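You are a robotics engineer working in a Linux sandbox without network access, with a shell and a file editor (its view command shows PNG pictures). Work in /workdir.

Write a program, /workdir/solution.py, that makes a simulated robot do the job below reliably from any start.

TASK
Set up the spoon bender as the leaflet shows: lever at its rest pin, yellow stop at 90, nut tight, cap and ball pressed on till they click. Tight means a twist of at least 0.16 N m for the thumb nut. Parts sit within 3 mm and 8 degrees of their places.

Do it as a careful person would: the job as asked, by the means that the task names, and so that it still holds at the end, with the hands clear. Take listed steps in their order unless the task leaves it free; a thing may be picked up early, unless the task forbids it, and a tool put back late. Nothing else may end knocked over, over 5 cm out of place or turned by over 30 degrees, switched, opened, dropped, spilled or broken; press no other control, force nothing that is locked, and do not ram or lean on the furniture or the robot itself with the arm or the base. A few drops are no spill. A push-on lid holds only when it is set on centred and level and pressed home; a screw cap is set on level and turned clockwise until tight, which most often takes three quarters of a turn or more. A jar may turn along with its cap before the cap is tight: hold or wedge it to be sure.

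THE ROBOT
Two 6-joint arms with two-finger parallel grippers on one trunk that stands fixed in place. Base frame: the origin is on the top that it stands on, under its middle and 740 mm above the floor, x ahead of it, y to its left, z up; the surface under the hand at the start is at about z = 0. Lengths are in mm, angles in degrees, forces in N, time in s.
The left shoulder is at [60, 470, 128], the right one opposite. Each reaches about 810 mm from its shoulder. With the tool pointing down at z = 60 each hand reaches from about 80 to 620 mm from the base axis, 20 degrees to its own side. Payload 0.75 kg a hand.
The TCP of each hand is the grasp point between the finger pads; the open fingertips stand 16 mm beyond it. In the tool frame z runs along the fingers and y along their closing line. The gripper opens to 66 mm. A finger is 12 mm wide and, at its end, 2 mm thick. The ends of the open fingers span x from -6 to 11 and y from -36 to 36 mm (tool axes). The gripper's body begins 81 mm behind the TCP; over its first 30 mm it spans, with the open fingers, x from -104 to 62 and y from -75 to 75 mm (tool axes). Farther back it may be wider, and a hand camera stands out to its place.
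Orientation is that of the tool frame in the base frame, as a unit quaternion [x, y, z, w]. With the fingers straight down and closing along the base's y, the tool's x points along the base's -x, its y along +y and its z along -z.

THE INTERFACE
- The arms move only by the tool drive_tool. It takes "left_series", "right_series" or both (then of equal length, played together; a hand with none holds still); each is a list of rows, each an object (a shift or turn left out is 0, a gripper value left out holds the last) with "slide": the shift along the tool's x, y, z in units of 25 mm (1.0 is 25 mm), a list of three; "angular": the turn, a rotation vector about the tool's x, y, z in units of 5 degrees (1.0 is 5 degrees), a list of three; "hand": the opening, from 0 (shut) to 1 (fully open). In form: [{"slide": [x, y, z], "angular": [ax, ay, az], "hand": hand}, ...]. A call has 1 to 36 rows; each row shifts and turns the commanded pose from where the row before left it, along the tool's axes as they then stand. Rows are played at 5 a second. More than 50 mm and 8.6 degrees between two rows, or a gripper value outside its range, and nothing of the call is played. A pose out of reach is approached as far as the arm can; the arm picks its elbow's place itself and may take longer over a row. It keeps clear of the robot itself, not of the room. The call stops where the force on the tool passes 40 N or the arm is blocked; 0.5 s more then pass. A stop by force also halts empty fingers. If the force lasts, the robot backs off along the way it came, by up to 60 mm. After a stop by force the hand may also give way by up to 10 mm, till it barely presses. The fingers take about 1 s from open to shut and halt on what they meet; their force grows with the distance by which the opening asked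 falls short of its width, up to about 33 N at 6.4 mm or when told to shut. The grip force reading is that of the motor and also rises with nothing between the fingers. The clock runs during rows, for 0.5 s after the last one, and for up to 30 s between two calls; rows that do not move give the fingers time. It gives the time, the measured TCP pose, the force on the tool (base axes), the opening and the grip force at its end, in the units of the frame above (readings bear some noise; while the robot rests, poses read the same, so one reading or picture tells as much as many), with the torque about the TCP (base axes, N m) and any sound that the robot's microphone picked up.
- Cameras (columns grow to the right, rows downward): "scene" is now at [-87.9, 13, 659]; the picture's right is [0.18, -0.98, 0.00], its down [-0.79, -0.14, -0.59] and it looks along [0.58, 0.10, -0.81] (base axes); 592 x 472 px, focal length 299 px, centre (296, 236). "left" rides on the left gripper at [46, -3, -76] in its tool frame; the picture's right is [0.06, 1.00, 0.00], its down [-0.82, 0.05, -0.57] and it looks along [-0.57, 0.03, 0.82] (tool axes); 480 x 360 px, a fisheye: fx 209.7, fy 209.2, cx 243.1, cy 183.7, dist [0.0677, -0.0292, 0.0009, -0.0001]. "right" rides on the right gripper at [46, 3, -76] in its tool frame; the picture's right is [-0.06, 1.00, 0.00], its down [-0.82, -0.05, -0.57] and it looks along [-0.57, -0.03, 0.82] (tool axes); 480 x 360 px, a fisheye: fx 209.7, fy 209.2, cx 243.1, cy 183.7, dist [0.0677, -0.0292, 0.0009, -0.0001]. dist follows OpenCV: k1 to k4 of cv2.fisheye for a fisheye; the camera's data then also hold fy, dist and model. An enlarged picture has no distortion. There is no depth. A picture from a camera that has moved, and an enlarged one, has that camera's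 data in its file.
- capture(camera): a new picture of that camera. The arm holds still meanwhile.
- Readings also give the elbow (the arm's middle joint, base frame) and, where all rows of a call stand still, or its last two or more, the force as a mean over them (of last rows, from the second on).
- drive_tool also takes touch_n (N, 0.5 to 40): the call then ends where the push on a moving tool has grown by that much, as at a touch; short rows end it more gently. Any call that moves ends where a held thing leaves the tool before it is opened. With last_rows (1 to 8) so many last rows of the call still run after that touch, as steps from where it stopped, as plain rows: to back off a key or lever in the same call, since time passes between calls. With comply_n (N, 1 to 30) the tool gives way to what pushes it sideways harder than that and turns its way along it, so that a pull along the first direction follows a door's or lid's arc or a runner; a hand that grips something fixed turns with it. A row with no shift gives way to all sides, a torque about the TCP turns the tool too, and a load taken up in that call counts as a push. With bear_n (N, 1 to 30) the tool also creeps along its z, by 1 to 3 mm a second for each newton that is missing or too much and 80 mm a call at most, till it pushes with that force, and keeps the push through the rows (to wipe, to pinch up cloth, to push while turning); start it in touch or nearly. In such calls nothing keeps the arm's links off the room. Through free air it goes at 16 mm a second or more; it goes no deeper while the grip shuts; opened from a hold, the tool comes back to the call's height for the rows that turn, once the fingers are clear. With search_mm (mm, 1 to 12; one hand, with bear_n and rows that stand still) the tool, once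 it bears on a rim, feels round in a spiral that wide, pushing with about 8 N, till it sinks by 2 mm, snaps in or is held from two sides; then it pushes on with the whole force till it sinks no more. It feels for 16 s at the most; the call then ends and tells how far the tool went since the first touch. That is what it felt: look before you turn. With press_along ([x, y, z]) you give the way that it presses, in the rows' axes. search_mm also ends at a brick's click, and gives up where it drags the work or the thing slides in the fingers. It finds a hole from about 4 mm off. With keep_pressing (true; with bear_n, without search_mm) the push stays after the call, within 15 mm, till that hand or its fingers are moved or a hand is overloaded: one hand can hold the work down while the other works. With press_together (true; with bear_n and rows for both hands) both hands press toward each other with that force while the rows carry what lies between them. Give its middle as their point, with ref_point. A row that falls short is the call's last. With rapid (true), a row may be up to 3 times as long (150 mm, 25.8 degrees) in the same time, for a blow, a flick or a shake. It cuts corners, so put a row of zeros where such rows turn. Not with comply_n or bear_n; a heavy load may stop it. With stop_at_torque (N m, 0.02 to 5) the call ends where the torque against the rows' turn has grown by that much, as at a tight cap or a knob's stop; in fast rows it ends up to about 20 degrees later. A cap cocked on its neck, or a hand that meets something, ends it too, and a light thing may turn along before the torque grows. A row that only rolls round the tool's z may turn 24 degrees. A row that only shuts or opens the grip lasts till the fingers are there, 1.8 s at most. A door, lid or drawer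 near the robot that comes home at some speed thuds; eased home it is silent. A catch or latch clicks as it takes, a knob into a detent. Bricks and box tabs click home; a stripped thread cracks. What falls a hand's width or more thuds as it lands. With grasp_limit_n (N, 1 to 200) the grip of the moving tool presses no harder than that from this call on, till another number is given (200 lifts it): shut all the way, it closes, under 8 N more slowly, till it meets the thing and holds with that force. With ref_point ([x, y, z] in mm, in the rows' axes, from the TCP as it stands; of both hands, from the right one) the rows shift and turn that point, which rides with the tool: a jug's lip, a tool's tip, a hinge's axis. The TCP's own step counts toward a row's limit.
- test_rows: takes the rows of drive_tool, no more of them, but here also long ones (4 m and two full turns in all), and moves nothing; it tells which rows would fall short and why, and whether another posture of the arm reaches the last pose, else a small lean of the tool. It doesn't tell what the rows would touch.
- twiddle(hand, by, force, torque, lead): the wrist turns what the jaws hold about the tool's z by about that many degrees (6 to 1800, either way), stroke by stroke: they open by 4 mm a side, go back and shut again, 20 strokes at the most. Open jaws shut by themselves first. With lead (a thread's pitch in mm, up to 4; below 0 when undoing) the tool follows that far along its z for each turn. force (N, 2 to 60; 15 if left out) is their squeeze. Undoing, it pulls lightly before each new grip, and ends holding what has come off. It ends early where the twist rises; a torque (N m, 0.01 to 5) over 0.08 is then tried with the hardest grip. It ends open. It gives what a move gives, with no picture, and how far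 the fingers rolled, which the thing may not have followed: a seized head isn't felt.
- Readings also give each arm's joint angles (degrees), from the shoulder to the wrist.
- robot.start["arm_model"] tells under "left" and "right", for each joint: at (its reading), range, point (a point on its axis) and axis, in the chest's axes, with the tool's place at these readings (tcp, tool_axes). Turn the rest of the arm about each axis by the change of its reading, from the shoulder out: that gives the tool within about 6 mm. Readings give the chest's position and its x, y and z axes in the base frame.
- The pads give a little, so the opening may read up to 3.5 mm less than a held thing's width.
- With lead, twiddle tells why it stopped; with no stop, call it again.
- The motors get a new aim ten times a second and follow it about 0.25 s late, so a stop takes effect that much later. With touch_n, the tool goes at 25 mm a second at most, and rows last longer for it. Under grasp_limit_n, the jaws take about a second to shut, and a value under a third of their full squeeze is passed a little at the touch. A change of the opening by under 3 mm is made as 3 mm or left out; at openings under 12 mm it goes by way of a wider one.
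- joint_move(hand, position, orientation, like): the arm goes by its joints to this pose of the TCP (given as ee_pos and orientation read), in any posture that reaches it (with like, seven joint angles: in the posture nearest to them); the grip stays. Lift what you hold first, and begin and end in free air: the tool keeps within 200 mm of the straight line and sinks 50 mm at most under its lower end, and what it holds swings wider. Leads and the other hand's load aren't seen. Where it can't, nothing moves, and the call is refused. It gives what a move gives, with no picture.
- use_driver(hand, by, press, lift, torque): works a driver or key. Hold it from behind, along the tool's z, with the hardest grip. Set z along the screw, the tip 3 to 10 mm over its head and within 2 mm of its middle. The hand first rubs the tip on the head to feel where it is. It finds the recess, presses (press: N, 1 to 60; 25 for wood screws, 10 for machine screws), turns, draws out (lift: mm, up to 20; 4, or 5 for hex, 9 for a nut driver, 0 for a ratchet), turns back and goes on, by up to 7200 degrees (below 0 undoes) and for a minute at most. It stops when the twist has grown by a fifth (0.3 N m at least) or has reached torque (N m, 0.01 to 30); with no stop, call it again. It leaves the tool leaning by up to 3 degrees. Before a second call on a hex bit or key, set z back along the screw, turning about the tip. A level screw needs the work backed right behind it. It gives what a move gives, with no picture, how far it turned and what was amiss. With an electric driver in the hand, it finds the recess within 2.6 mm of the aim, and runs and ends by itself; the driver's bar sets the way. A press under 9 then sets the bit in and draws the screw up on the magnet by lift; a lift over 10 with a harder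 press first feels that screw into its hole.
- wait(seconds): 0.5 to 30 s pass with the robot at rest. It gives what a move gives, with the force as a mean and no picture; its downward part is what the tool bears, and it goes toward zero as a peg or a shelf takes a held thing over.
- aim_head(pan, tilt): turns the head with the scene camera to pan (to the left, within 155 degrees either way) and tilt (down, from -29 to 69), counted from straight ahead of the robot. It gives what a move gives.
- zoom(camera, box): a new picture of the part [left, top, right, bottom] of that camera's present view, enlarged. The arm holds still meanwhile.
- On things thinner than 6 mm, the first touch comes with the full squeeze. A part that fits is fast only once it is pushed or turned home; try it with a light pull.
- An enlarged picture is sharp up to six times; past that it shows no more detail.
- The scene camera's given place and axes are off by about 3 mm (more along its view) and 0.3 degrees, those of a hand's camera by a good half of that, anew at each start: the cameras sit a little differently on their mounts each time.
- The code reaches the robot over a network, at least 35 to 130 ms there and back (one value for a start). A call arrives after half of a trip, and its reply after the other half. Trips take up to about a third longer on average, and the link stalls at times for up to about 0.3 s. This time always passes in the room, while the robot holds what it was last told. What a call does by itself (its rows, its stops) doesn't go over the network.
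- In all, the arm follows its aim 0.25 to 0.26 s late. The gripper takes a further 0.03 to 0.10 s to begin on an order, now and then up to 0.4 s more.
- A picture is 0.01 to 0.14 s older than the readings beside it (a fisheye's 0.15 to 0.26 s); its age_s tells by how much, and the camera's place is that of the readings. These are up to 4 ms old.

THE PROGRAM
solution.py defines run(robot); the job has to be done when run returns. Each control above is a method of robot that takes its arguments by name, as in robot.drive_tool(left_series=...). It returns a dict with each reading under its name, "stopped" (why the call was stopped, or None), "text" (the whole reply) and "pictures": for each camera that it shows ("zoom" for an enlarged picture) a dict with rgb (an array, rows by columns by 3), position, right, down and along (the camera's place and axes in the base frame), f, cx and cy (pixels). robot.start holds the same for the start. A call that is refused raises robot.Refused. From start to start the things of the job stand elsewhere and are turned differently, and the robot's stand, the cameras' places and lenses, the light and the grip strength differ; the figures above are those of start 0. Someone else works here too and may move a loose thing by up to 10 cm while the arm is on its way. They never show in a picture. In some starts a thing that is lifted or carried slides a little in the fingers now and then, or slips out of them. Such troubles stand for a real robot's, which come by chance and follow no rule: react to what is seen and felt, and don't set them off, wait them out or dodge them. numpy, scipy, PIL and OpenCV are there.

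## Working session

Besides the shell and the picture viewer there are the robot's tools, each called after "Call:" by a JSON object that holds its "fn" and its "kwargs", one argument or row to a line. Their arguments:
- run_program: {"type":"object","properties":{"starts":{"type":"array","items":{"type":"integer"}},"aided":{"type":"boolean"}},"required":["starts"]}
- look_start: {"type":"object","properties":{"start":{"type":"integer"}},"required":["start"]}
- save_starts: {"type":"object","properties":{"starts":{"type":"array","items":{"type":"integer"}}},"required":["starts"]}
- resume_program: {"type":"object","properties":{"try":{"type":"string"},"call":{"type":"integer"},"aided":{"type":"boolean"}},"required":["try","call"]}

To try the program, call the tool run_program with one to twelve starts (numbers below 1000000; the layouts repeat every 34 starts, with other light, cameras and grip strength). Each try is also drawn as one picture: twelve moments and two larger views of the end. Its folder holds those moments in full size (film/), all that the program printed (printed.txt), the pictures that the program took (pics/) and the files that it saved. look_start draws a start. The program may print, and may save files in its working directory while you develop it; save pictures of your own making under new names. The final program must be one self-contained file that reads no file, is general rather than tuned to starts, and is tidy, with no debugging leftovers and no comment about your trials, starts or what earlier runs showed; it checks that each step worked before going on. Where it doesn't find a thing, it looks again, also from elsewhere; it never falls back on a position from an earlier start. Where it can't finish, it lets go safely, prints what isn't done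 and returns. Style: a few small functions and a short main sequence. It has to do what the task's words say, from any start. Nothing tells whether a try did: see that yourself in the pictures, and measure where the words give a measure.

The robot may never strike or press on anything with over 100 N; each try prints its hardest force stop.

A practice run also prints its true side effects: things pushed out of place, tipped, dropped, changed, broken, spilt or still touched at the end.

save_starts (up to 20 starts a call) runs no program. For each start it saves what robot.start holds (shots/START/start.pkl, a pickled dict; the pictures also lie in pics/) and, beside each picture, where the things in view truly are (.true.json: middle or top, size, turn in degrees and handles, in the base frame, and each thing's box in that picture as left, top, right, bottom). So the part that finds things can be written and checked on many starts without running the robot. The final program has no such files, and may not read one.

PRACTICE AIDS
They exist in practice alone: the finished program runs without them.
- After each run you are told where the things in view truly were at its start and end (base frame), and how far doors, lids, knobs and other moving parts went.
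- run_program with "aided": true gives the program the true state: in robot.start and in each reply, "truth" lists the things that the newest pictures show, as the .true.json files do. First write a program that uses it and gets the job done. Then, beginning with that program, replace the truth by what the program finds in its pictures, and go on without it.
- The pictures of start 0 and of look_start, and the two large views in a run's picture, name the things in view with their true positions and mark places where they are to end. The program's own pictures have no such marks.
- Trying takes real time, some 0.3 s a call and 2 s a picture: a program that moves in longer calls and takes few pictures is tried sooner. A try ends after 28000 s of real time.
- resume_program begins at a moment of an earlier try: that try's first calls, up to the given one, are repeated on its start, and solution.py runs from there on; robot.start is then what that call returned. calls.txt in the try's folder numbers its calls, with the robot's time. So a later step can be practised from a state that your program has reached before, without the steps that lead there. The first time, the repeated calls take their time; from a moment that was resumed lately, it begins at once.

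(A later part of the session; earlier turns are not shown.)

```bash
cd /workdir; cat dev/src/f_find.py
```

```text
# ---------------------------------------------------------------- finding things

# The parts' tints against the table's, the most telling first.
TINTS = {BALL: (-0.7, 1.1, 0.15), CAP: (-0.4, -0.76, -0.3), "angle stop": (-0.23, 0.13, -1.06),
         NUT: (-0.7, 0.16, -0.66), "spacer ring": (-0.8, 0.32, -0.5), LEVER: (-0.9, -0.12, 0.25),
         "roller": (0.35, -0.08, 0.17), "forming die": (-0.3, -0.07, 0.16), "tall stop": (-0.25, -0.06, 0.15)}
LYING = {BALL: [80.5], "angle stop": [79.5], NUT: [90, 63]}      # tilts; other parts lie level
EITHER_WAY = ("spacer ring", "forming die", "roller")            # alike at both ends
SURE, LIKELY = 0.62, 0.45                                        # supports of a fit
LEAFLET_FACE, LEAFLET = Box((-210, 0, 0), (210, 301, 0)), Box((-210, 0, -170), (210, 301, 0))


def mosaic(bench):
    """One sharp view of the whole working area, joined from six enlarged pictures."""
    whole, rows = bench.look(), []
    for top in (132, 250):
        boxes = [[left, top, left + 148, top + 118] for left in (74, 222, 370)]
        tiles = [bench.robot.zoom(camera="scene", box=box)["pictures"]["zoom"] for box in boxes]
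        means = [whole.rgb[y0:y1, x0:x1].mean((0, 1)) for x0, y0, x1, y1 in boxes]
        gains = [np.float32(mean / tile["rgb"].mean((0, 1))) for tile, mean in zip(tiles, means)]
        rows.append(np.hstack([tile["rgb"] * gain for tile, gain in zip(tiles, gains)]))
    picture = dict(tiles[0], rgb=np.vstack(rows), cy=tiles[0]["cy"] + len(rows[0]))
    return View(picture, whole.locate)


def find_furniture(bench):
    """The two leaflets, the back wall behind them, and the left wall, where the table's brightness drops."""
    view, wall = bench.whole, Box((0, -2000, 0), (500, 2000, 1500))
    for ys in (range(-60, 420, 5), range(-660, -330, 5)):
        spots = np.array([[x, y, 0.0] for x in range(370, 640, 5) for y in ys])
        guesses = [view.match(LEAFLET_FACE, turn("z", yaw) @ turn("x", 61.7), spots) for yaw in range(-114, -65, 2)]
        bench.solids.append((shift(-5) @ likeliest(guesses, 1)[0][1], LEAFLET))
    bench.solids.append((shift(max(pose[0, 3] for pose, _ in bench.solids) + 200), wall))
    ys = np.arange(540, 760, 2.0)
    brightness = sample(view.tones[..., 0], view.pixels([[[x, y, 0] for x in range(250, 480, 6)] for y in ys]))
    drop = np.clip(brightness[:-4] - brightness[4:], -0.25, 0.25).mean(1)
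    bench.solids.append((shift(y=ys[drop.argmax()]) @ turn("z", 90), wall))


def mark(name):
    """A point of a part round which its tint shows."""
    return np.array([90, 0, 10] if name == LEVER else [0, 0, 0.85 * PARTS[name].height])


def resting(name, tilt, yaw=0):
    """A part's pose on the table, with its mark over the origin."""
    pose = turn("z", yaw) @ turn("y", tilt) @ shift(*-mark(name))
    return shift(z=-heights(name, pose).min()) @ pose


def attitudes(name):
    """The poses in which a part usually rests, and those in which it may also."""
    if name == LEVER:
        return [turn("z", yaw) @ resting(name, 0) for yaw in range(0, 360, 4)], []
    lying = [turn("z", yaw) @ pose for pose in [resting(name, tilt) for tilt in LYING.get(name, [90])]
             for yaw in range(0, 360, 12)]
    if name == BALL:
        return lying + [resting(name, 0)], []
    return [resting(name, 0)], lying + [resting(name, 180)] * (name not in EITHER_WAY)


def merit(view, name, pose, support):
    """How much of a view a part in this pose explains."""
    return (support - 0.3) * view.shows(view.outline(PARTS[name].shape, pose)[1]).sum()


def best_fit(view, name, guesses, rise, count=6, credit=lambda fit: fit.support):
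    """Of the likeliest guesses (score, pose), the one that explains most; rise: how far heights may be off."""
    fits, shape = [], PARTS[name].shape
    for _, pose in likeliest(guesses, count):
        spin = 4 if name == LEVER else 0.01
        spread = [4, 4, rise, 0.2, 0.2, spin] if abs(pose[2, 2]) > 0.9 else [rise, 4, 4, 8, 1, 0.01]
        fits += [refine([view], shape, pose, spread, reaches) for reaches in (FINE, FINE[2:])]
    return max(fits, key=lambda fit: merit(view, name, fit.pose, credit(fit)), default=NO_FIT)


def patches(bench, view, name):
    """The pixels of a part's tint, in open view, that nothing known accounts for; in small groups."""
    known = [(pose, PARTS[other].shape) for other, pose in bench.poses.items()
             if other != name and (other != LEVER or LEVER in bench.loose)]
    known += [(bench.plate, solid) for solid in PLATE_SOLIDS[2:]] + ROBOT_SOLIDS[1:]
    leeway = [0.35, 0.1, 0.14] + 0.25 * np.abs(TINTS[name])
    mask = (norm((view.tints - TINTS[name]) / leeway, axis=2) < 1) & (view.covered(known) == 0)
    mask = cv2.dilate(cv2.erode(mask.astype(np.uint8), np.ones((4, 4))), np.ones((17, 17)))
    pixels = np.argwhere(mask[::3, ::3])[:, ::-1] * 3
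    rays = np.array([view.on_level(pixels, z) for z in (10, 50, 90, 130)])
    nearest = [40, -430 if name in bench.strayed else -290]      # another job's parts lie to the right
    return grouped(pixels[(rays[0, :, :2] > nearest).all(1) & (distance(bench.solids, rays) > 0).all(0)], 120)


def stands(bench, view, pixels, height):
    """For each level top, the spots on it over which a point at some height would show in these pixels."""
    for frame, box in bench.tops():
        spots = view.on_level(pixels, height + carry(frame, box.high)[2]) - height * UP
        spots = spots[(box.distance(carry(inv(frame), spots)) < 1) & (distance(bench.tops(), spots + UP) > 0)]
        if len(spots):
            yield spots


def find_part(bench, view, name):
    """Searches a view for a part, on the table and on the bender."""
    guesses, groups = [], patches(bench, view, name)
    for poses in attitudes(name):
        for patch in groups:
            matches = [view.match(PARTS[name].shape, pose, spots) for pose in poses
                       for spots in stands(bench, view, patch, carry(pose, mark(name))[2])]
            guesses += likeliest(matches, 3)
        fit = best_fit(view, name, guesses, 0.1, 36, lambda fit: bench.credit(name, fit))
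        if fit.support > SURE and name not in bench.strayed:
            break
    return fit


def survey(bench):
    """Finds the loose parts, and the other things on the table, with both arms out of the way."""
    for arm in bench.arms.values():
        park(arm)
    view = mosaic(bench)
    bench.poses = {name: pose for name, pose in bench.poses.items() if name not in bench.loose}
    for name in filter(bench.loose.__contains__, TINTS):
        fit = find_part(bench, view, name)
        if bench.credit(name, fit) > SURE:
            bench.poses[name] = fit.pose
    known = cv2.dilate(view.covered(bench.things()[len(bench.solids):]), np.ones((9, 9)))
    other = cv2.erode((norm(view.tints / [0.6, 0.07, 0.11], axis=2) > 1).astype(np.uint8), np.ones((3, 3))) > known
    spots = view.on_level(np.argwhere(other[::3, ::3])[:, ::-1] * 3, 20)
    bench.clutter = spots[(spots[:, 0] > 40) & (distance(bench.solids, spots) > 0)]


def backing(bench, views, name, pose):
    """How well all the views that should show a part in this pose bear it out."""
    supports, shape = [0.35, 0.35], PARTS[name].shape
    for view in views:
        sight_line = np.linspace(framing(name, pose)[0], view.pose[:3, 3], 60)[1:]
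        if view.shows(view.outline(shape, pose)[1]).mean() > 0.7 and bench.gaps(sight_line, name).min() > 0:
            guess = view.match(shape, placed(pose, 0), grid(9, 1) + pose[:3, 3])
            supports.append(best_fit(view, name, [guess], 0.1).support)
    return np.mean(supports) * 0.9 ** bench.repeats(name, pose)


def scout(bench, name):
    """Looks for a part also from the hands, which see what is hidden from the head."""
    views = [mosaic(bench)]
    for side, bearings in (("left", (-10, -35, -60)), ("right", (20, 45, 65))):
        arm = bench.arms[side]
        for bearing, roll in itertools.product(bearings, (-90, 90)):
            arm.swing(np.array([bearing, 5, 85, 0, 90, roll]))
            views.append(arm.look())
        park(arm)
    poses = [find_part(bench, view, name).pose for view in views] + bench.mistakes[name]
    for score, pose in likeliest([(backing(bench, views, name, pose), pose) for pose in poses if pose is not None], 1):
        if score > LIKELY:
            bench.poses[name] = pose


def framing(name, pose):
    """The point and the radius of a view that shows a part."""
    half = PARTS[name].height / 2
    return (carry(pose, [70, 0, 10]), 110) if name == LEVER else (carry(pose, half * UP), half + 35)


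def aligned(name, pose, like):
    """A part's pose, spun about its axis, if it is round, to be as near to another pose as it can."""
    spin = inv(pose) @ like
    return pose if name == LEVER else pose @ turn("z", heading([spin[0, 0] + spin[1, 1], spin[1, 0] - spin[0, 1]]))


def much_like(name, pose):
    """Poses that a view from afar does not tell from this one: turned a little, or lying end for end."""
    yaws = [0] if upright(pose) and name != LEVER else range(-9, 10, 3)
    flips = [0] if upright(pose) or name in EITHER_WAY else [0, 180]
    middle = shift(*framing(name, pose)[0])
    return [middle @ turn("z", yaw + flip) @ inv(middle) @ pose for yaw in yaws for flip in flips]


def look_closely(bench, arm, name):
    """Measures a part from the hand that hovers over it; tells whether it lies as it was thought to."""
    pose = bench.poses.pop(name)
    view = arm.look(*framing(name, pose))
    spots = grid(24, 0.9) + [*carry(pose, mark(name))[:2], heights(name, pose).min()]

    def matches(poses, group):
        return [view.match(PARTS[name].shape, pose, group + rise * UP) for pose in poses for rise in (-7, 0, 7)]

    alike = shift(*-spots.mean(0)) @ much_like(name, pose)
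    guesses = [guess for group in grouped(spots, 8) for guess in likeliest(matches(alike, group), 2)]
    same = best_fit(view, name, guesses, 3, 40)
    other = best_fit(view, name, matches(sum(attitudes(name), []), spots), 3)
    fit = max(same, other._replace(support=0.8 * other.support),
              key=lambda fit: merit(view, name, fit.pose, fit.support))
    if fit.support < LIKELY:
        bench.mistakes[name].append(pose)
        raise Trouble(f"the {name} is not where it was seen")
    bench.poses[name] = aligned(name, fit.pose, pose)
    return abs(step_between(pose, bench.poses[name])).max() < 15


def sight_lever(bench, views, plate):
    """Measures how the lever is turned on its post, by the sides of its bar; tells whether they are seen."""
    post = shift(*PARTS[LEVER].seat[:3, 3])
    for angles, enough in ((lever_angle(bench) + np.arange(-2, 2.2, 0.7), 0.4), (np.arange(-2, 50, 0.7), 0.55)):
        poses = sorted((plate @ post @ turn("z", angle) for angle in angles), key=lambda pose: -sum(
            view.match(bar_sides, placed(pose, 0), pose[None, :3, 3])[0] for view in views))
        fit = max((refine(views, bar_sides, pose, [0.3, 0.3, 0.3, 0.1, 0.1, 1], FINE[1:]) for pose in poses[:3]),
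                  key=lambda fit: fit.support)
        NOTE("  lever %.2f" % heading((inv(plate) @ fit.pose)[:2, 0]), SHOW("lever", fit.pose))
        if fit.support > enough:
            bench.poses[LEVER] = bench.plate @ inv(plate) @ fit.pose
            return True
    return False


def lever_angle(bench):
    return heading((inv(bench.plate) @ bench.poses[LEVER])[:2, 0])


def sight_seat(bench, arm, name, near, strict=False):
    """A part's seat as the hand that hovers over it sees it; near: its enlarged view; strict: the lever must show."""
    views = [arm.look(), near]
    plate = refine(views, plate_shape, bench.plate, [1, 1, 1, 0.3, 0.3, 0.3], FINE).pose
    if PARTS[name].on == LEVER and not sight_lever(bench, views, plate) and strict:
        raise Trouble("the lever is not seen on its post")
    return plate @ inv(bench.plate) @ bench.seat(name)


def find_on_seat(bench, arm, name):
    """Looks at a seat from the hand that hovers over it; if the part is on its pin, notes its pose."""
    bench.poses.pop(name, None)
    point, radius = framing(name, bench.seat(name))
    view = arm.look(point, max(radius, 60))
    seat = sight_seat(bench, arm, name, view)
    spots, yaws = grid(1.5, 0.5) + seat[:3, 3], range(-6, 7, 2) if name == LEVER else [0]
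    guesses = [view.match(PARTS[name].shape, turn("z", yaw) @ placed(seat, 0), spots + rise * UP)
               for rise in range(0, int(PARTS[name].depth) + 2, 2) for yaw in yaws]
    fit = best_fit(view, name, guesses, 2, 18)
    NOTE("  seat", step_between(seat, fit.pose))
    if fit.support > LIKELY and norm(step_between(seat, fit.pose)[:2]) < 3.5:
        bench.poses[name] = bench.seat(name) @ inv(seat) @ fit.pose


def off_seat(bench, name):
    """How far from its seat a part is known to be."""
    return norm((bench.poses[name] - bench.seat(name))[:3, 3]) if name in bench.poses else np.inf
```

```bash
cd /workdir; cat dev/src/a_geometry.py dev/src/b_shapes.py
```

```text
"""Sets up the spoon bender as its leaflet shows.

Poses are 4 x 4 matrices in the base frame; lengths are in mm and angles in degrees.
The arms calibrate themselves on the blue plate, every part is measured by fitting its
outline to camera pictures, and every step is checked before the next one begins.
"""
import itertools
from collections import namedtuple
from functools import cached_property

import cv2
import numpy as np
from numpy.linalg import inv, norm
from scipy.ndimage import gaussian_filter, map_coordinates
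from scipy.optimize import least_squares
from scipy.spatial import cKDTree
from scipy.spatial.transform import Rotation


class Trouble(Exception):
    """A step went wrong; the caller may try it again."""


# ---------------------------------------------------------------- poses

def shift(x=0.0, y=0.0, z=0.0):
    pose = np.eye(4)
    pose[:3, 3] = x, y, z
    return pose


def turn(axis, angle):
    i, j = {"x": (1, 2), "y": (2, 0), "z": (0, 1)}[axis]
    c, s = np.cos(np.radians(angle)), np.sin(np.radians(angle))
    pose = np.eye(4)
    pose[i, i], pose[i, j], pose[j, i], pose[j, j] = c, -s, s, c
    return pose


def placed(pose, point):
    """The same orientation at another point."""
    pose = pose.copy()
    pose[:3, 3] = point
    return pose


def nudge(step):
    """The pose for a shift and a rotation vector."""
    pose = shift(*step[:3])
    pose[:3, :3] = cv2.Rodrigues(np.radians(step[3:]))[0]
    return pose


def step_between(a, b):
    """Shift and rotation vector that lead from a to b, in a's axes."""
    pose = inv(a) @ b
    return np.r_[pose[:3, 3], Rotation.from_matrix(pose[:3, :3]).as_rotvec(degrees=True)]


def carry(pose, points):
    return np.asarray(points, float) @ pose[:3, :3].T + pose[:3, 3]


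def heading(vector):
    return np.degrees(np.arctan2(vector[1], vector[0]))


def lean(vector):
    """Angle between a unit vector and the vertical."""
    return np.degrees(np.arccos(np.clip(vector[2], -1, 1)))


def pointing(axis):
    """The orientation with its z along an axis and its y level."""
    return turn("z", heading(axis)) @ turn("y", lean(axis / norm(axis)))


def grid(half, pitch):
    """Points of a disc in the xy plane."""
    line = np.arange(-int(half / pitch), int(half / pitch) + 1) * pitch
    points = np.array(np.meshgrid(line, line, [0.0])).reshape(3, -1).T
    return points[norm(points, axis=1) <= half]


def grouped(points, size):
    """Points in groups, one for each square of that size."""
    squares = points[:, :2] // size
    return [points[(squares == square).all(1)] for square in np.unique(squares, axis=0)]


# ---------------------------------------------------------------- shapes
# Called with the place of an eye, a shape gives its visible edges: points, tangents and cues.

ANY, BLUE, LIGHT = range(3)          # an edge is any change, or a rise in blueness or lightness


def segment(a, b, count):
    a, b = np.array(a, float), np.array(b, float)
    points = a + (np.arange(count)[:, None] + 0.5) / count * (b - a)
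    return points, np.tile((b - a) / norm(b - a), (count, 1))


def circle(radius, z, count, centre=(0, 0)):
    angle = -np.arange(count) * 2 * np.pi / count
    c, s = np.cos(angle), np.sin(angle)
    return np.c_[centre[0] + radius * c, centre[1] + radius * s, 0 * c + z], np.c_[s, -c, 0 * c]


def joined(pieces, cue=ANY):
    points, tangents = (np.vstack(column) for column in zip(*pieces))
    return points, tangents, np.full(len(points), cue)


def unhidden(solid, edges, eye):
    rays = eye - edges[0]
    steps = np.geomspace(0.7, 60, 12)[:, None, None] * rays / norm(rays, axis=1, keepdims=True)
    free = solid.distance(edges[0] + steps).min(0) > -0.05
    return [column[free] for column in edges]


class Box:
    def __init__(self, low, high):
        self.low, self.high = np.array(low, float), np.array(high, float)

    def distance(self, points):
        gaps = np.maximum(self.low - points, points - self.high)
        return norm(np.maximum(gaps, 0), axis=-1) + np.minimum(gaps.max(-1), 0)

    def rim(self, eye, pitch):
        """Its outline, counter-clockwise: the foot of the sides that face the eye, else their top."""
        (x0, y0, foot), (x1, y1, top) = self.low, self.high
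        corners = [(x0, y0), (x1, y0), (x1, y1), (x0, y1)]
        heights = np.where([eye[1] < y0, eye[0] > x1, eye[1] > y1, eye[0] < x0], foot, top)
        return [segment((*a, z), (*b, z), int(norm(np.subtract(a, b)) / pitch) + 6)
                for a, b, z in zip(corners, corners[1:] + corners[:1], heights)]

    def __call__(self, eye):
        return joined(self.rim(eye, 12))

    def filled(self, pitch):
        axes = [np.linspace(a, b, int((b - a) / pitch) + 2) for a, b in zip(self.low, self.high)]
        return np.array(np.meshgrid(*axes)).reshape(3, -1).T


class Turned:
    """Stacked cylinders (radius, foot, top), perhaps with a bore (radius, mouths) and a ball (radius, z)."""

    def __init__(self, cylinders, bore=(0,), ball=(0, 0)):
        self.cylinders, self.bore, self.ball = cylinders, bore, ball

    def distance(self, points):
        rho, z = norm(points[..., :2], axis=-1), points[..., 2]
        gaps = [np.maximum(rho - r, np.maximum(foot - z, z - top)) for r, foot, top in self.cylinders]
        return np.min(gaps + [np.hypot(rho, z - self.ball[1]) - self.ball[0]], axis=0)

    def __call__(self, eye):
        edges, (bore, *mouths) = [], self.bore
        for r, foot, top in self.cylinders:
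            edges += [circle(r, z, int(3 * r) + 8) for z in (foot, top)]
            aside = np.arccos(min(r / norm(eye[:2]), 1))
            for angle in np.radians(heading(eye)) + np.array([-aside, aside]):
                x, y = r * np.cos(angle), r * np.sin(angle)
                edges.append(segment((x, y, foot), (x, y, top), int((top - foot) / 2.5) + 1))
        edges += [circle(bore, z, 20) for z in mouths]
        if self.ball[0]:
            sine = self.ball[0] / norm(eye - [0, 0, self.ball[1]])
            frame = shift(z=self.ball[1]) @ pointing(eye - [0, 0, self.ball[1]])
            points, tangents = circle(self.ball[0] * np.sqrt(1 - sine ** 2), self.ball[0] * sine, 50)
            edges.append((carry(frame, points), tangents @ frame[:3, :3].T))
        return unhidden(self, joined(edges), eye)


class Lever:
    """A bar with its hole at the origin, and the pins for the roller and the ball on its x axis."""
    bar = Box((-17, -15, 0), (160, 15, 10))
    pins = {37.5: Turned([(5, 10, 43)]), 145: Turned([(5, 10, 29)])}

    def distance(self, points):
        gaps = [pin.distance(points - [x, 0, 0]) for x, pin in self.pins.items()]
        return np.min(gaps + [self.bar.distance(points)], axis=0)

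    def __call__(self, eye):
        edges = [circle(6.35, 10, 24)] + self.bar.rim(eye, 6)
        for x, pin in self.pins.items():
            points, tangents, _ = pin(eye - [x, 0, 0])
            edges.append((points + [x, 0, 0], tangents))
        return unhidden(self, joined(edges), eye)


def bar_sides(eye):
    return joined(Box((55, -15, 0), (160, 15, 10)).rim(eye, 3)[::2])


# The plate's frame: origin at the foot of the post, x along the resting lever.
PLATE_TOP = 30.0
PLATE, PAD = Box((-75, -60, 0), (140, 95, 0)), Box((102, -16, 0), (128, 40, 8))
HOLES = {"90": (-22.2, 61.1), "60": (11.3, 64.0), "30": (41.8, 49.8), "lone": (-42, -36)}
PLATE_SOLIDS = [Box((-75, -60, -30), (140, 95, 0)), PAD, Box((-6, -6, 0), (6, 6, 55)),
                Box((84, -24.5, 0), (92, -16.5, 22))]


def plate_shape(eye):
    edges = PLATE.rim(eye, 4) + [(points, -tangents) for points, tangents in PAD.rim(eye, 8)]
    holes = [circle(5.2, 0, 20, centre) for centre in HOLES.values()]
    return [np.concatenate(pair) for pair in zip(joined(edges, BLUE), joined(holes, LIGHT))]


# A grip: a frame between the pads, the width there, the turns about that frame's z that suit it,
# and how far the fingertips reach past the frame.
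Grip = namedtuple("Grip", "frame width spins reach", defaults=[range(0, 360, 15), 7])
BALL_GRIPS = [Grip(shift(z=33.5), 33, reach=9), Grip(shift(z=9), 22, (0, 180)),
              Grip(shift(z=25) @ turn("y", -90), 50, (90, 270)),
              Grip(shift(z=33.5) @ turn("y", -90), 33, (-28, -14, 14, 28, 152, 166, 194, 208))]

# A part sits at `seat` on the plate or the lever, `depth` below where it first meets its pin or hole;
# without turning or pressing it comes nearer than `loose` to its seat. They are in the leaflet's order.
Part = namedtuple("Part", "shape height grips on seat depth loose", defaults=[4])
LEVER, NUT, CAP, BALL = "bending lever", "thumb nut", "push cap", "ball handle"
PARTS = {
    "spacer ring": Part(Turned([(16.82, 0, 8)], (6.35, 0, 8)), 8, [Grip(shift(z=8), 34)],
                        "plate", shift(), 55),
    LEVER: Part(Lever(), 44, [Grip(shift(37.5, 0, 19.5), 10, (90, 270))],
                "plate", shift(z=8) @ turn("z", 4), 47),
    "forming die": Part(Turned([(18, 0.3, 23.7)], (6.35, 0.3, 23.7)), 24, [Grip(shift(z=13), 36, reach=9)],
                        "plate", shift(z=18), 37),
    NUT: Part(Turned([(8.7, 0, 14), (15.6, 14, 23.8)], (5.3, 0, 23.8)), 24,
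              [Grip(shift(z=20), 30.5, reach=8), Grip(shift(z=5), 17.4, reach=4)],
              "plate", shift(z=42.5), 12.5, 11),
    "roller": Part(Turned([(13, 0.3, 23.7)], (5.3, 0.3, 23.7)), 24, [Grip(shift(z=13), 26)],
                   LEVER, shift(37.5, 0, 10), 34),
    CAP: Part(Turned([(9, 0, 13)], (5.3, 0)), 16, [Grip(shift(z=9), 18, reach=6.5)],
              LEVER, shift(37.5, 0, 35), 9, 3),
    BALL: Part(Turned([(11, 0, 21)], (5.3, 0), (16.5, 33.5)), 50, BALL_GRIPS,
               LEVER, shift(145, 0, 10), 20, 8),
    "angle stop": Part(Turned([(5, 0.6, 16), (8, 16, 41.5)]), 42, [Grip(shift(z=30), 16, reach=9)],
                       "plate", shift(*HOLES["90"], -16), 16),
    "tall stop": Part(Turned([(5, 0.6, 16), (12, 16, 57), (11, 18, 58)]), 58, [Grip(shift(z=37), 24, reach=13)],
                      "plate", shift(*HOLES["lone"], -16), 16),
}


# The hand, in the tool's frame.
TIP, PAD_MIDDLE = 17.0, 2.5
PADS = [PAD_MIDDLE, 0.0, 0.0]
JAW_RAIL = Box((-30, -75, -120), (30, 75, -81))
HAND_BODY = np.vstack([box.filled(25) for box in (
    JAW_RAIL, Box((-108, -25, -145), (-55, 25, -81)),
    Box((45, -12, -90), (62, 12, -68)), Box((-35, -35, -225), (35, 35, -150)))])


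def finger_corners(width, back):
    """The corners of both fingers' cross-sections at some distance from their tips."""
    xs, ys = (-2 - 0.36 * min(back, 60), 7.7 + 0.2 * back), (0.1 * back - 0.1, 2.9 + 0.42 * min(back, 66))
    return np.array([[x, side * (width / 2 + y), TIP - back] for side in (-1, 1) for y in ys for x in xs])


def finger_shape(width):
    tip, neck = finger_corners(width, 0), finger_corners(width, 26)
    edges = [segment(tip[k + a], other[k + b], 14) for k in (0, 4)
             for a, other, b in ((0, tip, 1), (0, neck, 0), (3, neck, 3))]
    return lambda eye: joined(edges)
```

```bash
cd /workdir; cat dev/src/d_arm.py dev/src/e_world.py
```

```text
# ---------------------------------------------------------------- the arms

SHOULDER = {"left": shift(60, 470, 128), "right": shift(60, -470, 128)}
JOINT_SIGN = {"left": np.array([-1, 1, 1, -1, 1, -1]), "right": np.ones(6)}
JOINT_LOW = np.array([-130, -45, 28, -100, 16, -160])
JOINT_HIGH = np.array([130, 67, 168, 100, 120, 160])
UPPER_ARM, FOREARM, WRIST = (60, 0, 300), 300, (0, 0, -200)
SAG = np.array([0, 0.9, 0.5, 0, 0, 0])       # how far the joints rest from their command
LAG = np.array([5, 5, 9, 5, 5, 5])           # more than they ever trail it in free air
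RUN_UP = np.array([0.8, 1.9, 1.5, 0, 0, 0])  # more than the joints' friction bands
STIFFNESS = np.repeat([4.8, 1.2], 3)         # N m a degree
UP, DOWN = np.array([0, 0, 1.0]), turn("y", 180)
STILL = {"slide": [0, 0, 0]}


def forward(side, q):
    elbow = SHOULDER[side] @ turn("z", q[0]) @ turn("y", q[1]) @ shift(*UPPER_ARM)
    wrist = elbow @ turn("y", q[2]) @ shift(z=FOREARM)
    return wrist @ turn("z", q[3]) @ turn("y", q[4]) @ turn("z", q[5]) @ shift(z=-WRIST[2])


def inverse(side, tool):
    """Joint angles for a tool pose, or None if it is out of reach."""
    x, y, z = carry(inv(SHOULDER[side]) @ tool, WRIST)
    upper, crank = norm(UPPER_ARM), np.arctan2(UPPER_ARM[0], UPPER_ARM[2])
    cosine = (x * x + y * y + z * z - upper ** 2 - FOREARM ** 2) / (2 * upper * FOREARM)
    if abs(cosine) > 1:
        return None
    bend = np.arccos(cosine)
    rise = np.arctan2(np.hypot(x, y), z) - np.arctan2(FOREARM * np.sin(bend), upper + FOREARM * cosine)
    q = np.degrees([np.arctan2(y, x), rise - crank, bend + crank])
    wrist = turn("y", -q[1] - q[2]) @ turn("z", -q[0]) @ tool
    return np.r_[q, heading(wrist[:2, 2]), lean(wrist[:3, 2]), heading([-wrist[2, 0], wrist[2, 1]])]


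def rows_through(poses):
    steps = [step_between(a, b) for a, b in zip(poses, poses[1:])]
    return [{"slide": list(step[:3] / 25), "angular": list(step[3:] / 5)} for step in steps]


class Arm:
    """One arm: its readings, the errors found in them, and its moves in true coordinates."""

    def __init__(self, robot, side):
        self.robot, self.side = robot, side
        self.offsets, self.camera_error = np.zeros(6), np.eye(4)
        self.read(robot.start)
        self.lens = robot.start["pictures"][side]
        self.nominal_mount = inv(self.reading) @ camera_pose(self.lens)
        self.aim, self.shut, self.clicked, self.tare, self.way_up = self.q - SAG, False, False, 0.0, None

    def read(self, reply):
        self.reply, self.width = reply, reply[self.side + "_gripper_width"]
        self.reading = shift(*reply[self.side + "_ee_pos"])
        self.reading[:3, :3] = Rotation.from_quat(reply[self.side + "_orientation"]).as_matrix()
        q = np.delete(reply[self.side + "_joint angles"], 2) * JOINT_SIGN[self.side]
        grain = np.repeat([0.05, 0.04], 3)
        self.q = q + least_squares(
            lambda d: np.r_[step_between(self.reading, forward(self.side, q + d)) / grain, d / 0.03],
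            np.zeros(6), max_nfev=2).x

    @property
    def tool(self):
        return forward(self.side, self.q + self.offsets)

    @property
    def mount(self):
        return self.nominal_mount @ self.camera_error

    def allows(self, q):
        """Whether a true posture lies well within the joints' ranges."""
        return q is not None and ((q - self.offsets > JOINT_LOW) & (q - self.offsets < JOINT_HIGH)).all()

    def drive(self, rows, aim, **options):
        """Plays rows that lead to the commanded posture `aim`; tells why they were stopped, if they were."""
        for first in range(0, len(rows), 36):
            self.read(self.robot.drive_tool(**{self.side + "_series": rows[first:first + 36]}, **options))
            self.clicked |= any(sound in str(self.reply.get("heard")) for sound in ("snap", "click"))
            stopped = "a pose is out of reach" if "out of reach" in self.reply["text"] else self.reply["stopped"]
            if stopped:
                break
        self.aim = self.q - SAG if stopped or aim is None else aim
        if "left the tool" in str(self.reply["stopped"]) and not self.holding:
            raise Trouble("the part slipped out of the fingers")
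        return stopped

    def swing(self, *postures, pace=30):
        """Goes through true postures, all joints turning evenly; the command keeps its lead."""
        aims = [self.aim] + [q - self.offsets + self.aim - self.q for q in postures]
        poses = [forward(self.side, self.aim)]
        for a, b in zip(aims, aims[1:]):
            probe = [forward(self.side, q) for q in np.linspace(a, b, 7)]
            steps = np.array([step_between(*pair) for pair in zip(probe, probe[1:])]) * 6
            count = int(max(norm(steps[:, :3], axis=1).max() / pace, norm(steps[:, 3:], axis=1).max() / 7)) + 1
            poses += [forward(self.side, q) for q in np.linspace(a, b, count + 1)[1:]]
        stopped = self.drive(rows_through(poses) + [STILL], aims[-1])
        if stopped:
            raise Trouble("a move was cut short: " + stopped)
        if (abs(self.aim + SAG - self.q) > LAG).any():
            self.aim = self.q - SAG
            raise Trouble("the arm did not get where it was sent")

    def go(self, tool, pace=20):
        q = inverse(self.side, tool)
        if q is None:
            raise Trouble("a pose is out of reach")
        self.swing(q, pace=pace)

    def slide(self, way, pace=12, **options):
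        """A straight shift; tells why it was stopped, if it was."""
        aim, count = forward(self.side, self.aim), int(norm(way) / pace) + 1
        rows = [{"slide": list(aim[:3, :3].T @ way / count / 25)}] * count
        return self.drive(rows + [STILL], inverse(self.side, shift(*way) @ aim), **options)

    def roll(self, angle, pace, **options):
        """Turns the hand about the middle of its pads; tells why it was stopped, if it was."""
        count = int(abs(angle) / pace) + 1
        rows = [{"angular": [0, 0, angle / count / 5]}] * count
        return self.drive(rows + [STILL], self.aim + [0, 0, 0, 0, 0, angle], ref_point=PADS, **options)

    def push(self, force, torque=(0, 0, 0)):
        """Pushes against so much more force and torque, straining each joint by its share."""
        aim = self.aim + self.strain(force, torque)
        self.drive(rows_through([forward(self.side, q) for q in (self.aim, aim)]) + [STILL] * 2, aim, rapid=True)

    def relax(self):
        """Takes all strain off the joints, so that the hand stays where it is when it is freed."""
        self.push(*(np.negative(self.reply[self.side + key]) for key in ("_ft_force", "_ft_torque")))
        self.aim = self.q - SAG

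    def approach(self, tool, point=(0, 0, 0)):
        """Brings a point of the tool down on its place so that no joint turns back through its friction."""
        goal, q = carry(tool, point), inverse(self.side, tool)
        if q is None:
            raise Trouble("a pose is out of reach")
        run_up = carry(forward(self.side, q - RUN_UP), WRIST) - carry(tool, WRIST)
        for share in (2, 1.15, 0.7):
            self.go(shift(*share * run_up) @ tool)
        for offset in (0.35 * run_up, 0.04 * run_up + 3 * UP, 0):
            self.slide(goal + offset - carry(self.tool, point))
        self.tare += self.load

    @property
    def load(self):
        """How much harder the tool is pushed up than at the end of its last approach."""
        return self.reply[self.side + "_ft_force"][2] - self.tare

    def strain(self, force, torque=(0, 0, 0)):
        """How far each joint is commanded past the arm when the tool meets a force and a torque."""
        ways = [step_between(self.tool, forward(self.side, q)) for q in self.q + self.offsets + np.eye(6)]
        wrench = np.array([np.degrees(force) / 1000, torque]) @ self.tool[:3, :3]
        return -(ways @ wrench.ravel()) / STIFFNESS

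    @property
    def holding(self):
        return self.shut and self.width > 4

    @property
    def twist(self):
        return self.reply[self.side + "_ft_torque"][2]

    def jaws(self, width, **options):
        self.shut = width == 0
        self.drive([{"hand": float(np.clip(width / 66, 0, 1))}, STILL], self.aim, **options)

    def look(self, point=None, radius=None, fingers=False):
        """An enlarged view round a point, or a wide one; the fingers are blanked unless they are wanted."""
        box, local = [100, 0, 380, 280], 130 * UP
        if point is not None:
            local = carry(inv(self.tool @ self.mount), point)
            angle = np.arctan2(norm(local[:2]), local[2])
            bent = angle * np.polyval([*self.lens["dist"][::-1], 1], angle ** 2) * self.lens["f"]
            half = np.clip(radius / norm(local) * self.lens["f"], 40, 140)
            middle = local[:2] / norm(local[:2]) * bent + [self.lens["cx"], self.lens["cy"]]
            middle = np.clip(middle, half, [480 - half, 360 - half])
            box = [*(middle - half), *(middle + half)]
        picture = self.robot.zoom(camera=self.side, box=[int(v) for v in box])["pictures"]["zoom"]
        q, seen_from = self.q, inv(forward(self.side, self.q)) @ camera_pose(picture)
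        view = View(picture, lambda: forward(self.side, q + self.offsets) @ seen_from @ self.camera_error, local[2])
        if not fingers:
            corners = np.hstack([finger_corners(self.width, back) + [[1, 0, 1]] for back in (0, 26, 66)])
            pair = [(self.tool, lambda eye, p=points: joined([(p, p)])) for points in corners.reshape(2, -1, 3)]
            view.clear &= cv2.dilate(view.covered(pair), np.ones((7, 7))) == 0
        return view


# ---------------------------------------------------------------- the bench and the calibration

ARM_SPREAD = [1, 0.5, 0.7, 3, 3, 3] + [1.5] * 3 + [0.2] * 3      # joint offsets, camera mount
HEAD_SPREAD = [2.5, 2.5, 5, 0.3, 0.3, 0.3]
COARSE, FINE = (50, 40, 30, 20, 12, 8, 4, 3, 2), (12, 8, 4, 3, 2)   # how far edges are sought, in pixels
MARGINS = (1, -3, -7)                # gaps kept to things, which are reckoned amply: usual, and in tight places
TABLE = Box((-200, -900, -40), (900, 900, 0))
ROBOT_SOLIDS = [(shift(), Turned([(55, 0, 20), (35, 0, 700)]))] + [
    (shift(*pose[:2, 3]), Turned([(104, 0, 25), (70, 0, 160)])) for pose in SHOULDER.values()]


class Bench:
    """What is known of the bench: the plate, the parts, the obstacles, and the errors of arms and cameras."""

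    def __init__(self, robot):
        self.robot = robot
        self.arms = {side: Arm(robot, side) for side in ("left", "right")}
        self.head_error, self.plate, self.first_plate = np.eye(4), None, None
        self.sightings, self.errors = [], np.zeros(33)
        self.poses, self.solids, self.clutter = {}, list(ROBOT_SOLIDS), np.zeros((0, 3))
        self.loose, self.mistakes = list(PARTS), {name: [] for name in PARTS}
        self.strayed, self.margin = set(), MARGINS[0]

    def look(self, point=None, radius=None):
        """The scene camera's whole view, or its view round a point of the last whole one."""
        if point is None:
            picture = self.robot.capture(camera="scene")["pictures"]["scene"]
        else:
            half = max(radius * self.whole.f / norm(point - self.whole.pose[:3, 3]), 39) * np.array([1.254, 1])
            middle = np.clip(self.whole.pixels(point), half, self.whole.size - half)
            box = [int(v) for v in (*(middle - half), *(middle + half))]
            picture = self.robot.zoom(camera="scene", box=box)["pictures"]["zoom"]
        view = View(picture, lambda: camera_pose(picture) @ self.head_error)
        if point is None:
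            self.whole = view
        return view

    def learn(self, view, fit, expected):
        """Adds a sighting, with the pose that its thing should have before the camera, and refits all errors."""
        doubt = inv(fit.weight + 1e-6 * np.eye(6)) + np.diag([0.3] * 3 + [0.08] * 3) ** 2
        self.sightings.append((inv(view.pose) @ fit.pose, expected, np.linalg.cholesky(inv(doubt)).T))
        spread = np.r_[ARM_SPREAD, ARM_SPREAD, HEAD_SPREAD, 50, 50, 10]

        def misfit(errors):
            self.adopt(errors)
            misses = [root @ step_between(seen, expect()) for seen, expect, root in self.sightings]
            return np.concatenate([errors / spread, *misses])

        self.adopt(least_squares(misfit, self.errors, max_nfev=4, x_scale=spread).x)

    def learn_from_plate(self, view, fit):
        locate = view.locate
        self.learn(view, fit, lambda: inv(locate()) @ self.plate)

    def adopt(self, errors):
        self.errors = errors
        for arm, own in zip(self.arms.values(), errors[:24].reshape(2, 12)):
            arm.offsets, arm.camera_error = own[:6], nudge(own[6:])
        self.head_error = nudge(errors[24:30])
        self.plate = self.first_plate @ shift(*errors[30:32]) @ turn("z", errors[32])

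    def seat(self, name):
        part = PARTS[name]
        return (self.plate if part.on == "plate" else self.poses[part.on]) @ part.seat

    def repeats(self, name, pose):
        """How often a sighting of a part in this pose has come to nothing."""
        gaps = [(pose - mistake)[:3] for mistake in self.mistakes[name]]
        return sum(norm(gap[:, 3]) < 15 and norm(gap[:, 2]) < 0.5 for gap in gaps)

    def credit(self, name, fit):
        """A fit's support, less for an odd attitude and for repeats."""
        if fit.pose is None:
            return 0
        return fit.support * 0.7 ** self.repeats(name, fit.pose) * (1 if name == BALL or upright(fit.pose) else 0.88)

    def things(self, without=None):
        """Pose and shape of everything known but one part."""
        parts = [(pose, PARTS[name].shape) for name, pose in self.poses.items() if name != without]
        return self.solids + [(self.plate, solid) for solid in PLATE_SOLIDS] + parts

    def tops(self):
        """Pose and box of the level tops on which a part may lie."""
        lever = [] if LEVER in self.loose else [(self.poses[LEVER], Lever.bar)]
        return [(shift(), TABLE), (self.plate, PLATE_SOLIDS[0]), (self.plate, PAD)] + lever

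    def gaps(self, points, without=None):
        return distance(self.things(without), points)


def distance(things, points):
    return np.min([solid.distance(carry(inv(pose), points)) for pose, solid in things], axis=0)


def facing(side, point, yaw=0.0, tilt=0.0):
    """A tool pose at a point: yaw counts from the arm's own direction, tilt points the fingers outward."""
    outward = heading(point - SHOULDER[side][:3, 3])
    return shift(*point) @ turn("z", outward) @ turn("y", -tilt) @ turn("z", yaw) @ DOWN


def park(arm):
    posture = np.array([-8 if arm.side == "left" else 8, -20, 108, 0, 92, 0])
    if norm(arm.q + arm.offsets - posture) > 10:
        arm.swing(posture)


def find_plate(bench):
    view = bench.look()
    red, green, blue = np.moveaxis(view.rgb, 2, 0)
    spots = view.on_level(np.argwhere((blue > 1.5 * red + 4) & (blue > 1.15 * green))[:, ::-1], PLATE_TOP)
    spots = spots[(spots[:, 0] > 80) & (spots[:, 0] < 700)]
    if len(spots) < 200:
        raise Trouble("the plate is not in view")
    spot = spots[norm(spots - np.median(spots, axis=0), axis=1) < 150].mean(0)
    view = bench.look(spot, 125)
    guesses = [shift(*spot) @ turn("z", yaw) @ shift(*-(PLATE.low + PLATE.high) / 2) for yaw in range(0, 360, 30)]
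    fit = max((refine([view], plate_shape, guess, [30, 30, 6, 0.5, 0.5, 30], COARSE) for guess in guesses),
              key=lambda fit: fit.support)
    if fit.support < 0.55:
        raise Trouble("the plate is not clearly seen")
    bench.first_plate = shift(*fit.pose[:2, 3], PLATE_TOP) @ turn("z", heading(fit.pose[:2, 0]))
    bench.learn_from_plate(view, fit)


def sight_plate(bench, arm):
    view = arm.look()
    fit = max((refine([view], plate_shape, bench.plate, [15] * 3 + [5] * 3, reaches) for reaches in (COARSE, FINE)),
              key=lambda fit: fit.support)
    if fit.support > 0.5:
        bench.learn_from_plate(view, fit)
    return fit.support > 0.5


def sight_fingers(bench, arm):
    arm.jaws(40)
    view = arm.look(arm.tool[:3, 3], 36, fingers=True)
    view.pose = arm.mount
    fit = refine([view], finger_shape(arm.width), np.eye(4), [2] * 3 + [0.2] * 3, COARSE[2:])
    if fit.support > 0.6:
        bench.learn(view, fit, lambda: inv(arm.mount))
    arm.jaws(66)


def calibrate(bench):
    """Finds the plate, then the errors of both arms by looking at it from several sides."""
    for arm in bench.arms.values():
        park(arm)
    bench.robot.aim_head(pan=15, tilt=55)
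    find_plate(bench)
    middle = carry(bench.plate, [25, 10, 0])
    looks = {"left": [((0, 0, 140), 0, 0), ((-10, 0, 120), 70, 0), ((-50, 30, 120), 0, 20),
                      ((-20, 0, 120), -60, 0), ((-40, -70, 120), -90, 0)],
             "right": [((-60, -130, 160), 0, 35), ((-110, -150, 130), 30, 15), ((-20, -130, 130), -40, 30)]}
    for side, arm in bench.arms.items():
        sight_fingers(bench, arm)
        good = 0
        for offset, yaw, tilt in looks[side]:
            tool = facing(side, middle + offset, yaw, tilt)
            if arm.allows(inverse(side, tool)):
                arm.go(tool, pace=30)
                good += sight_plate(bench, arm)
        park(arm)
        if good < 2:
            raise Trouble(f"the {side} hand's camera does not find the plate")
```

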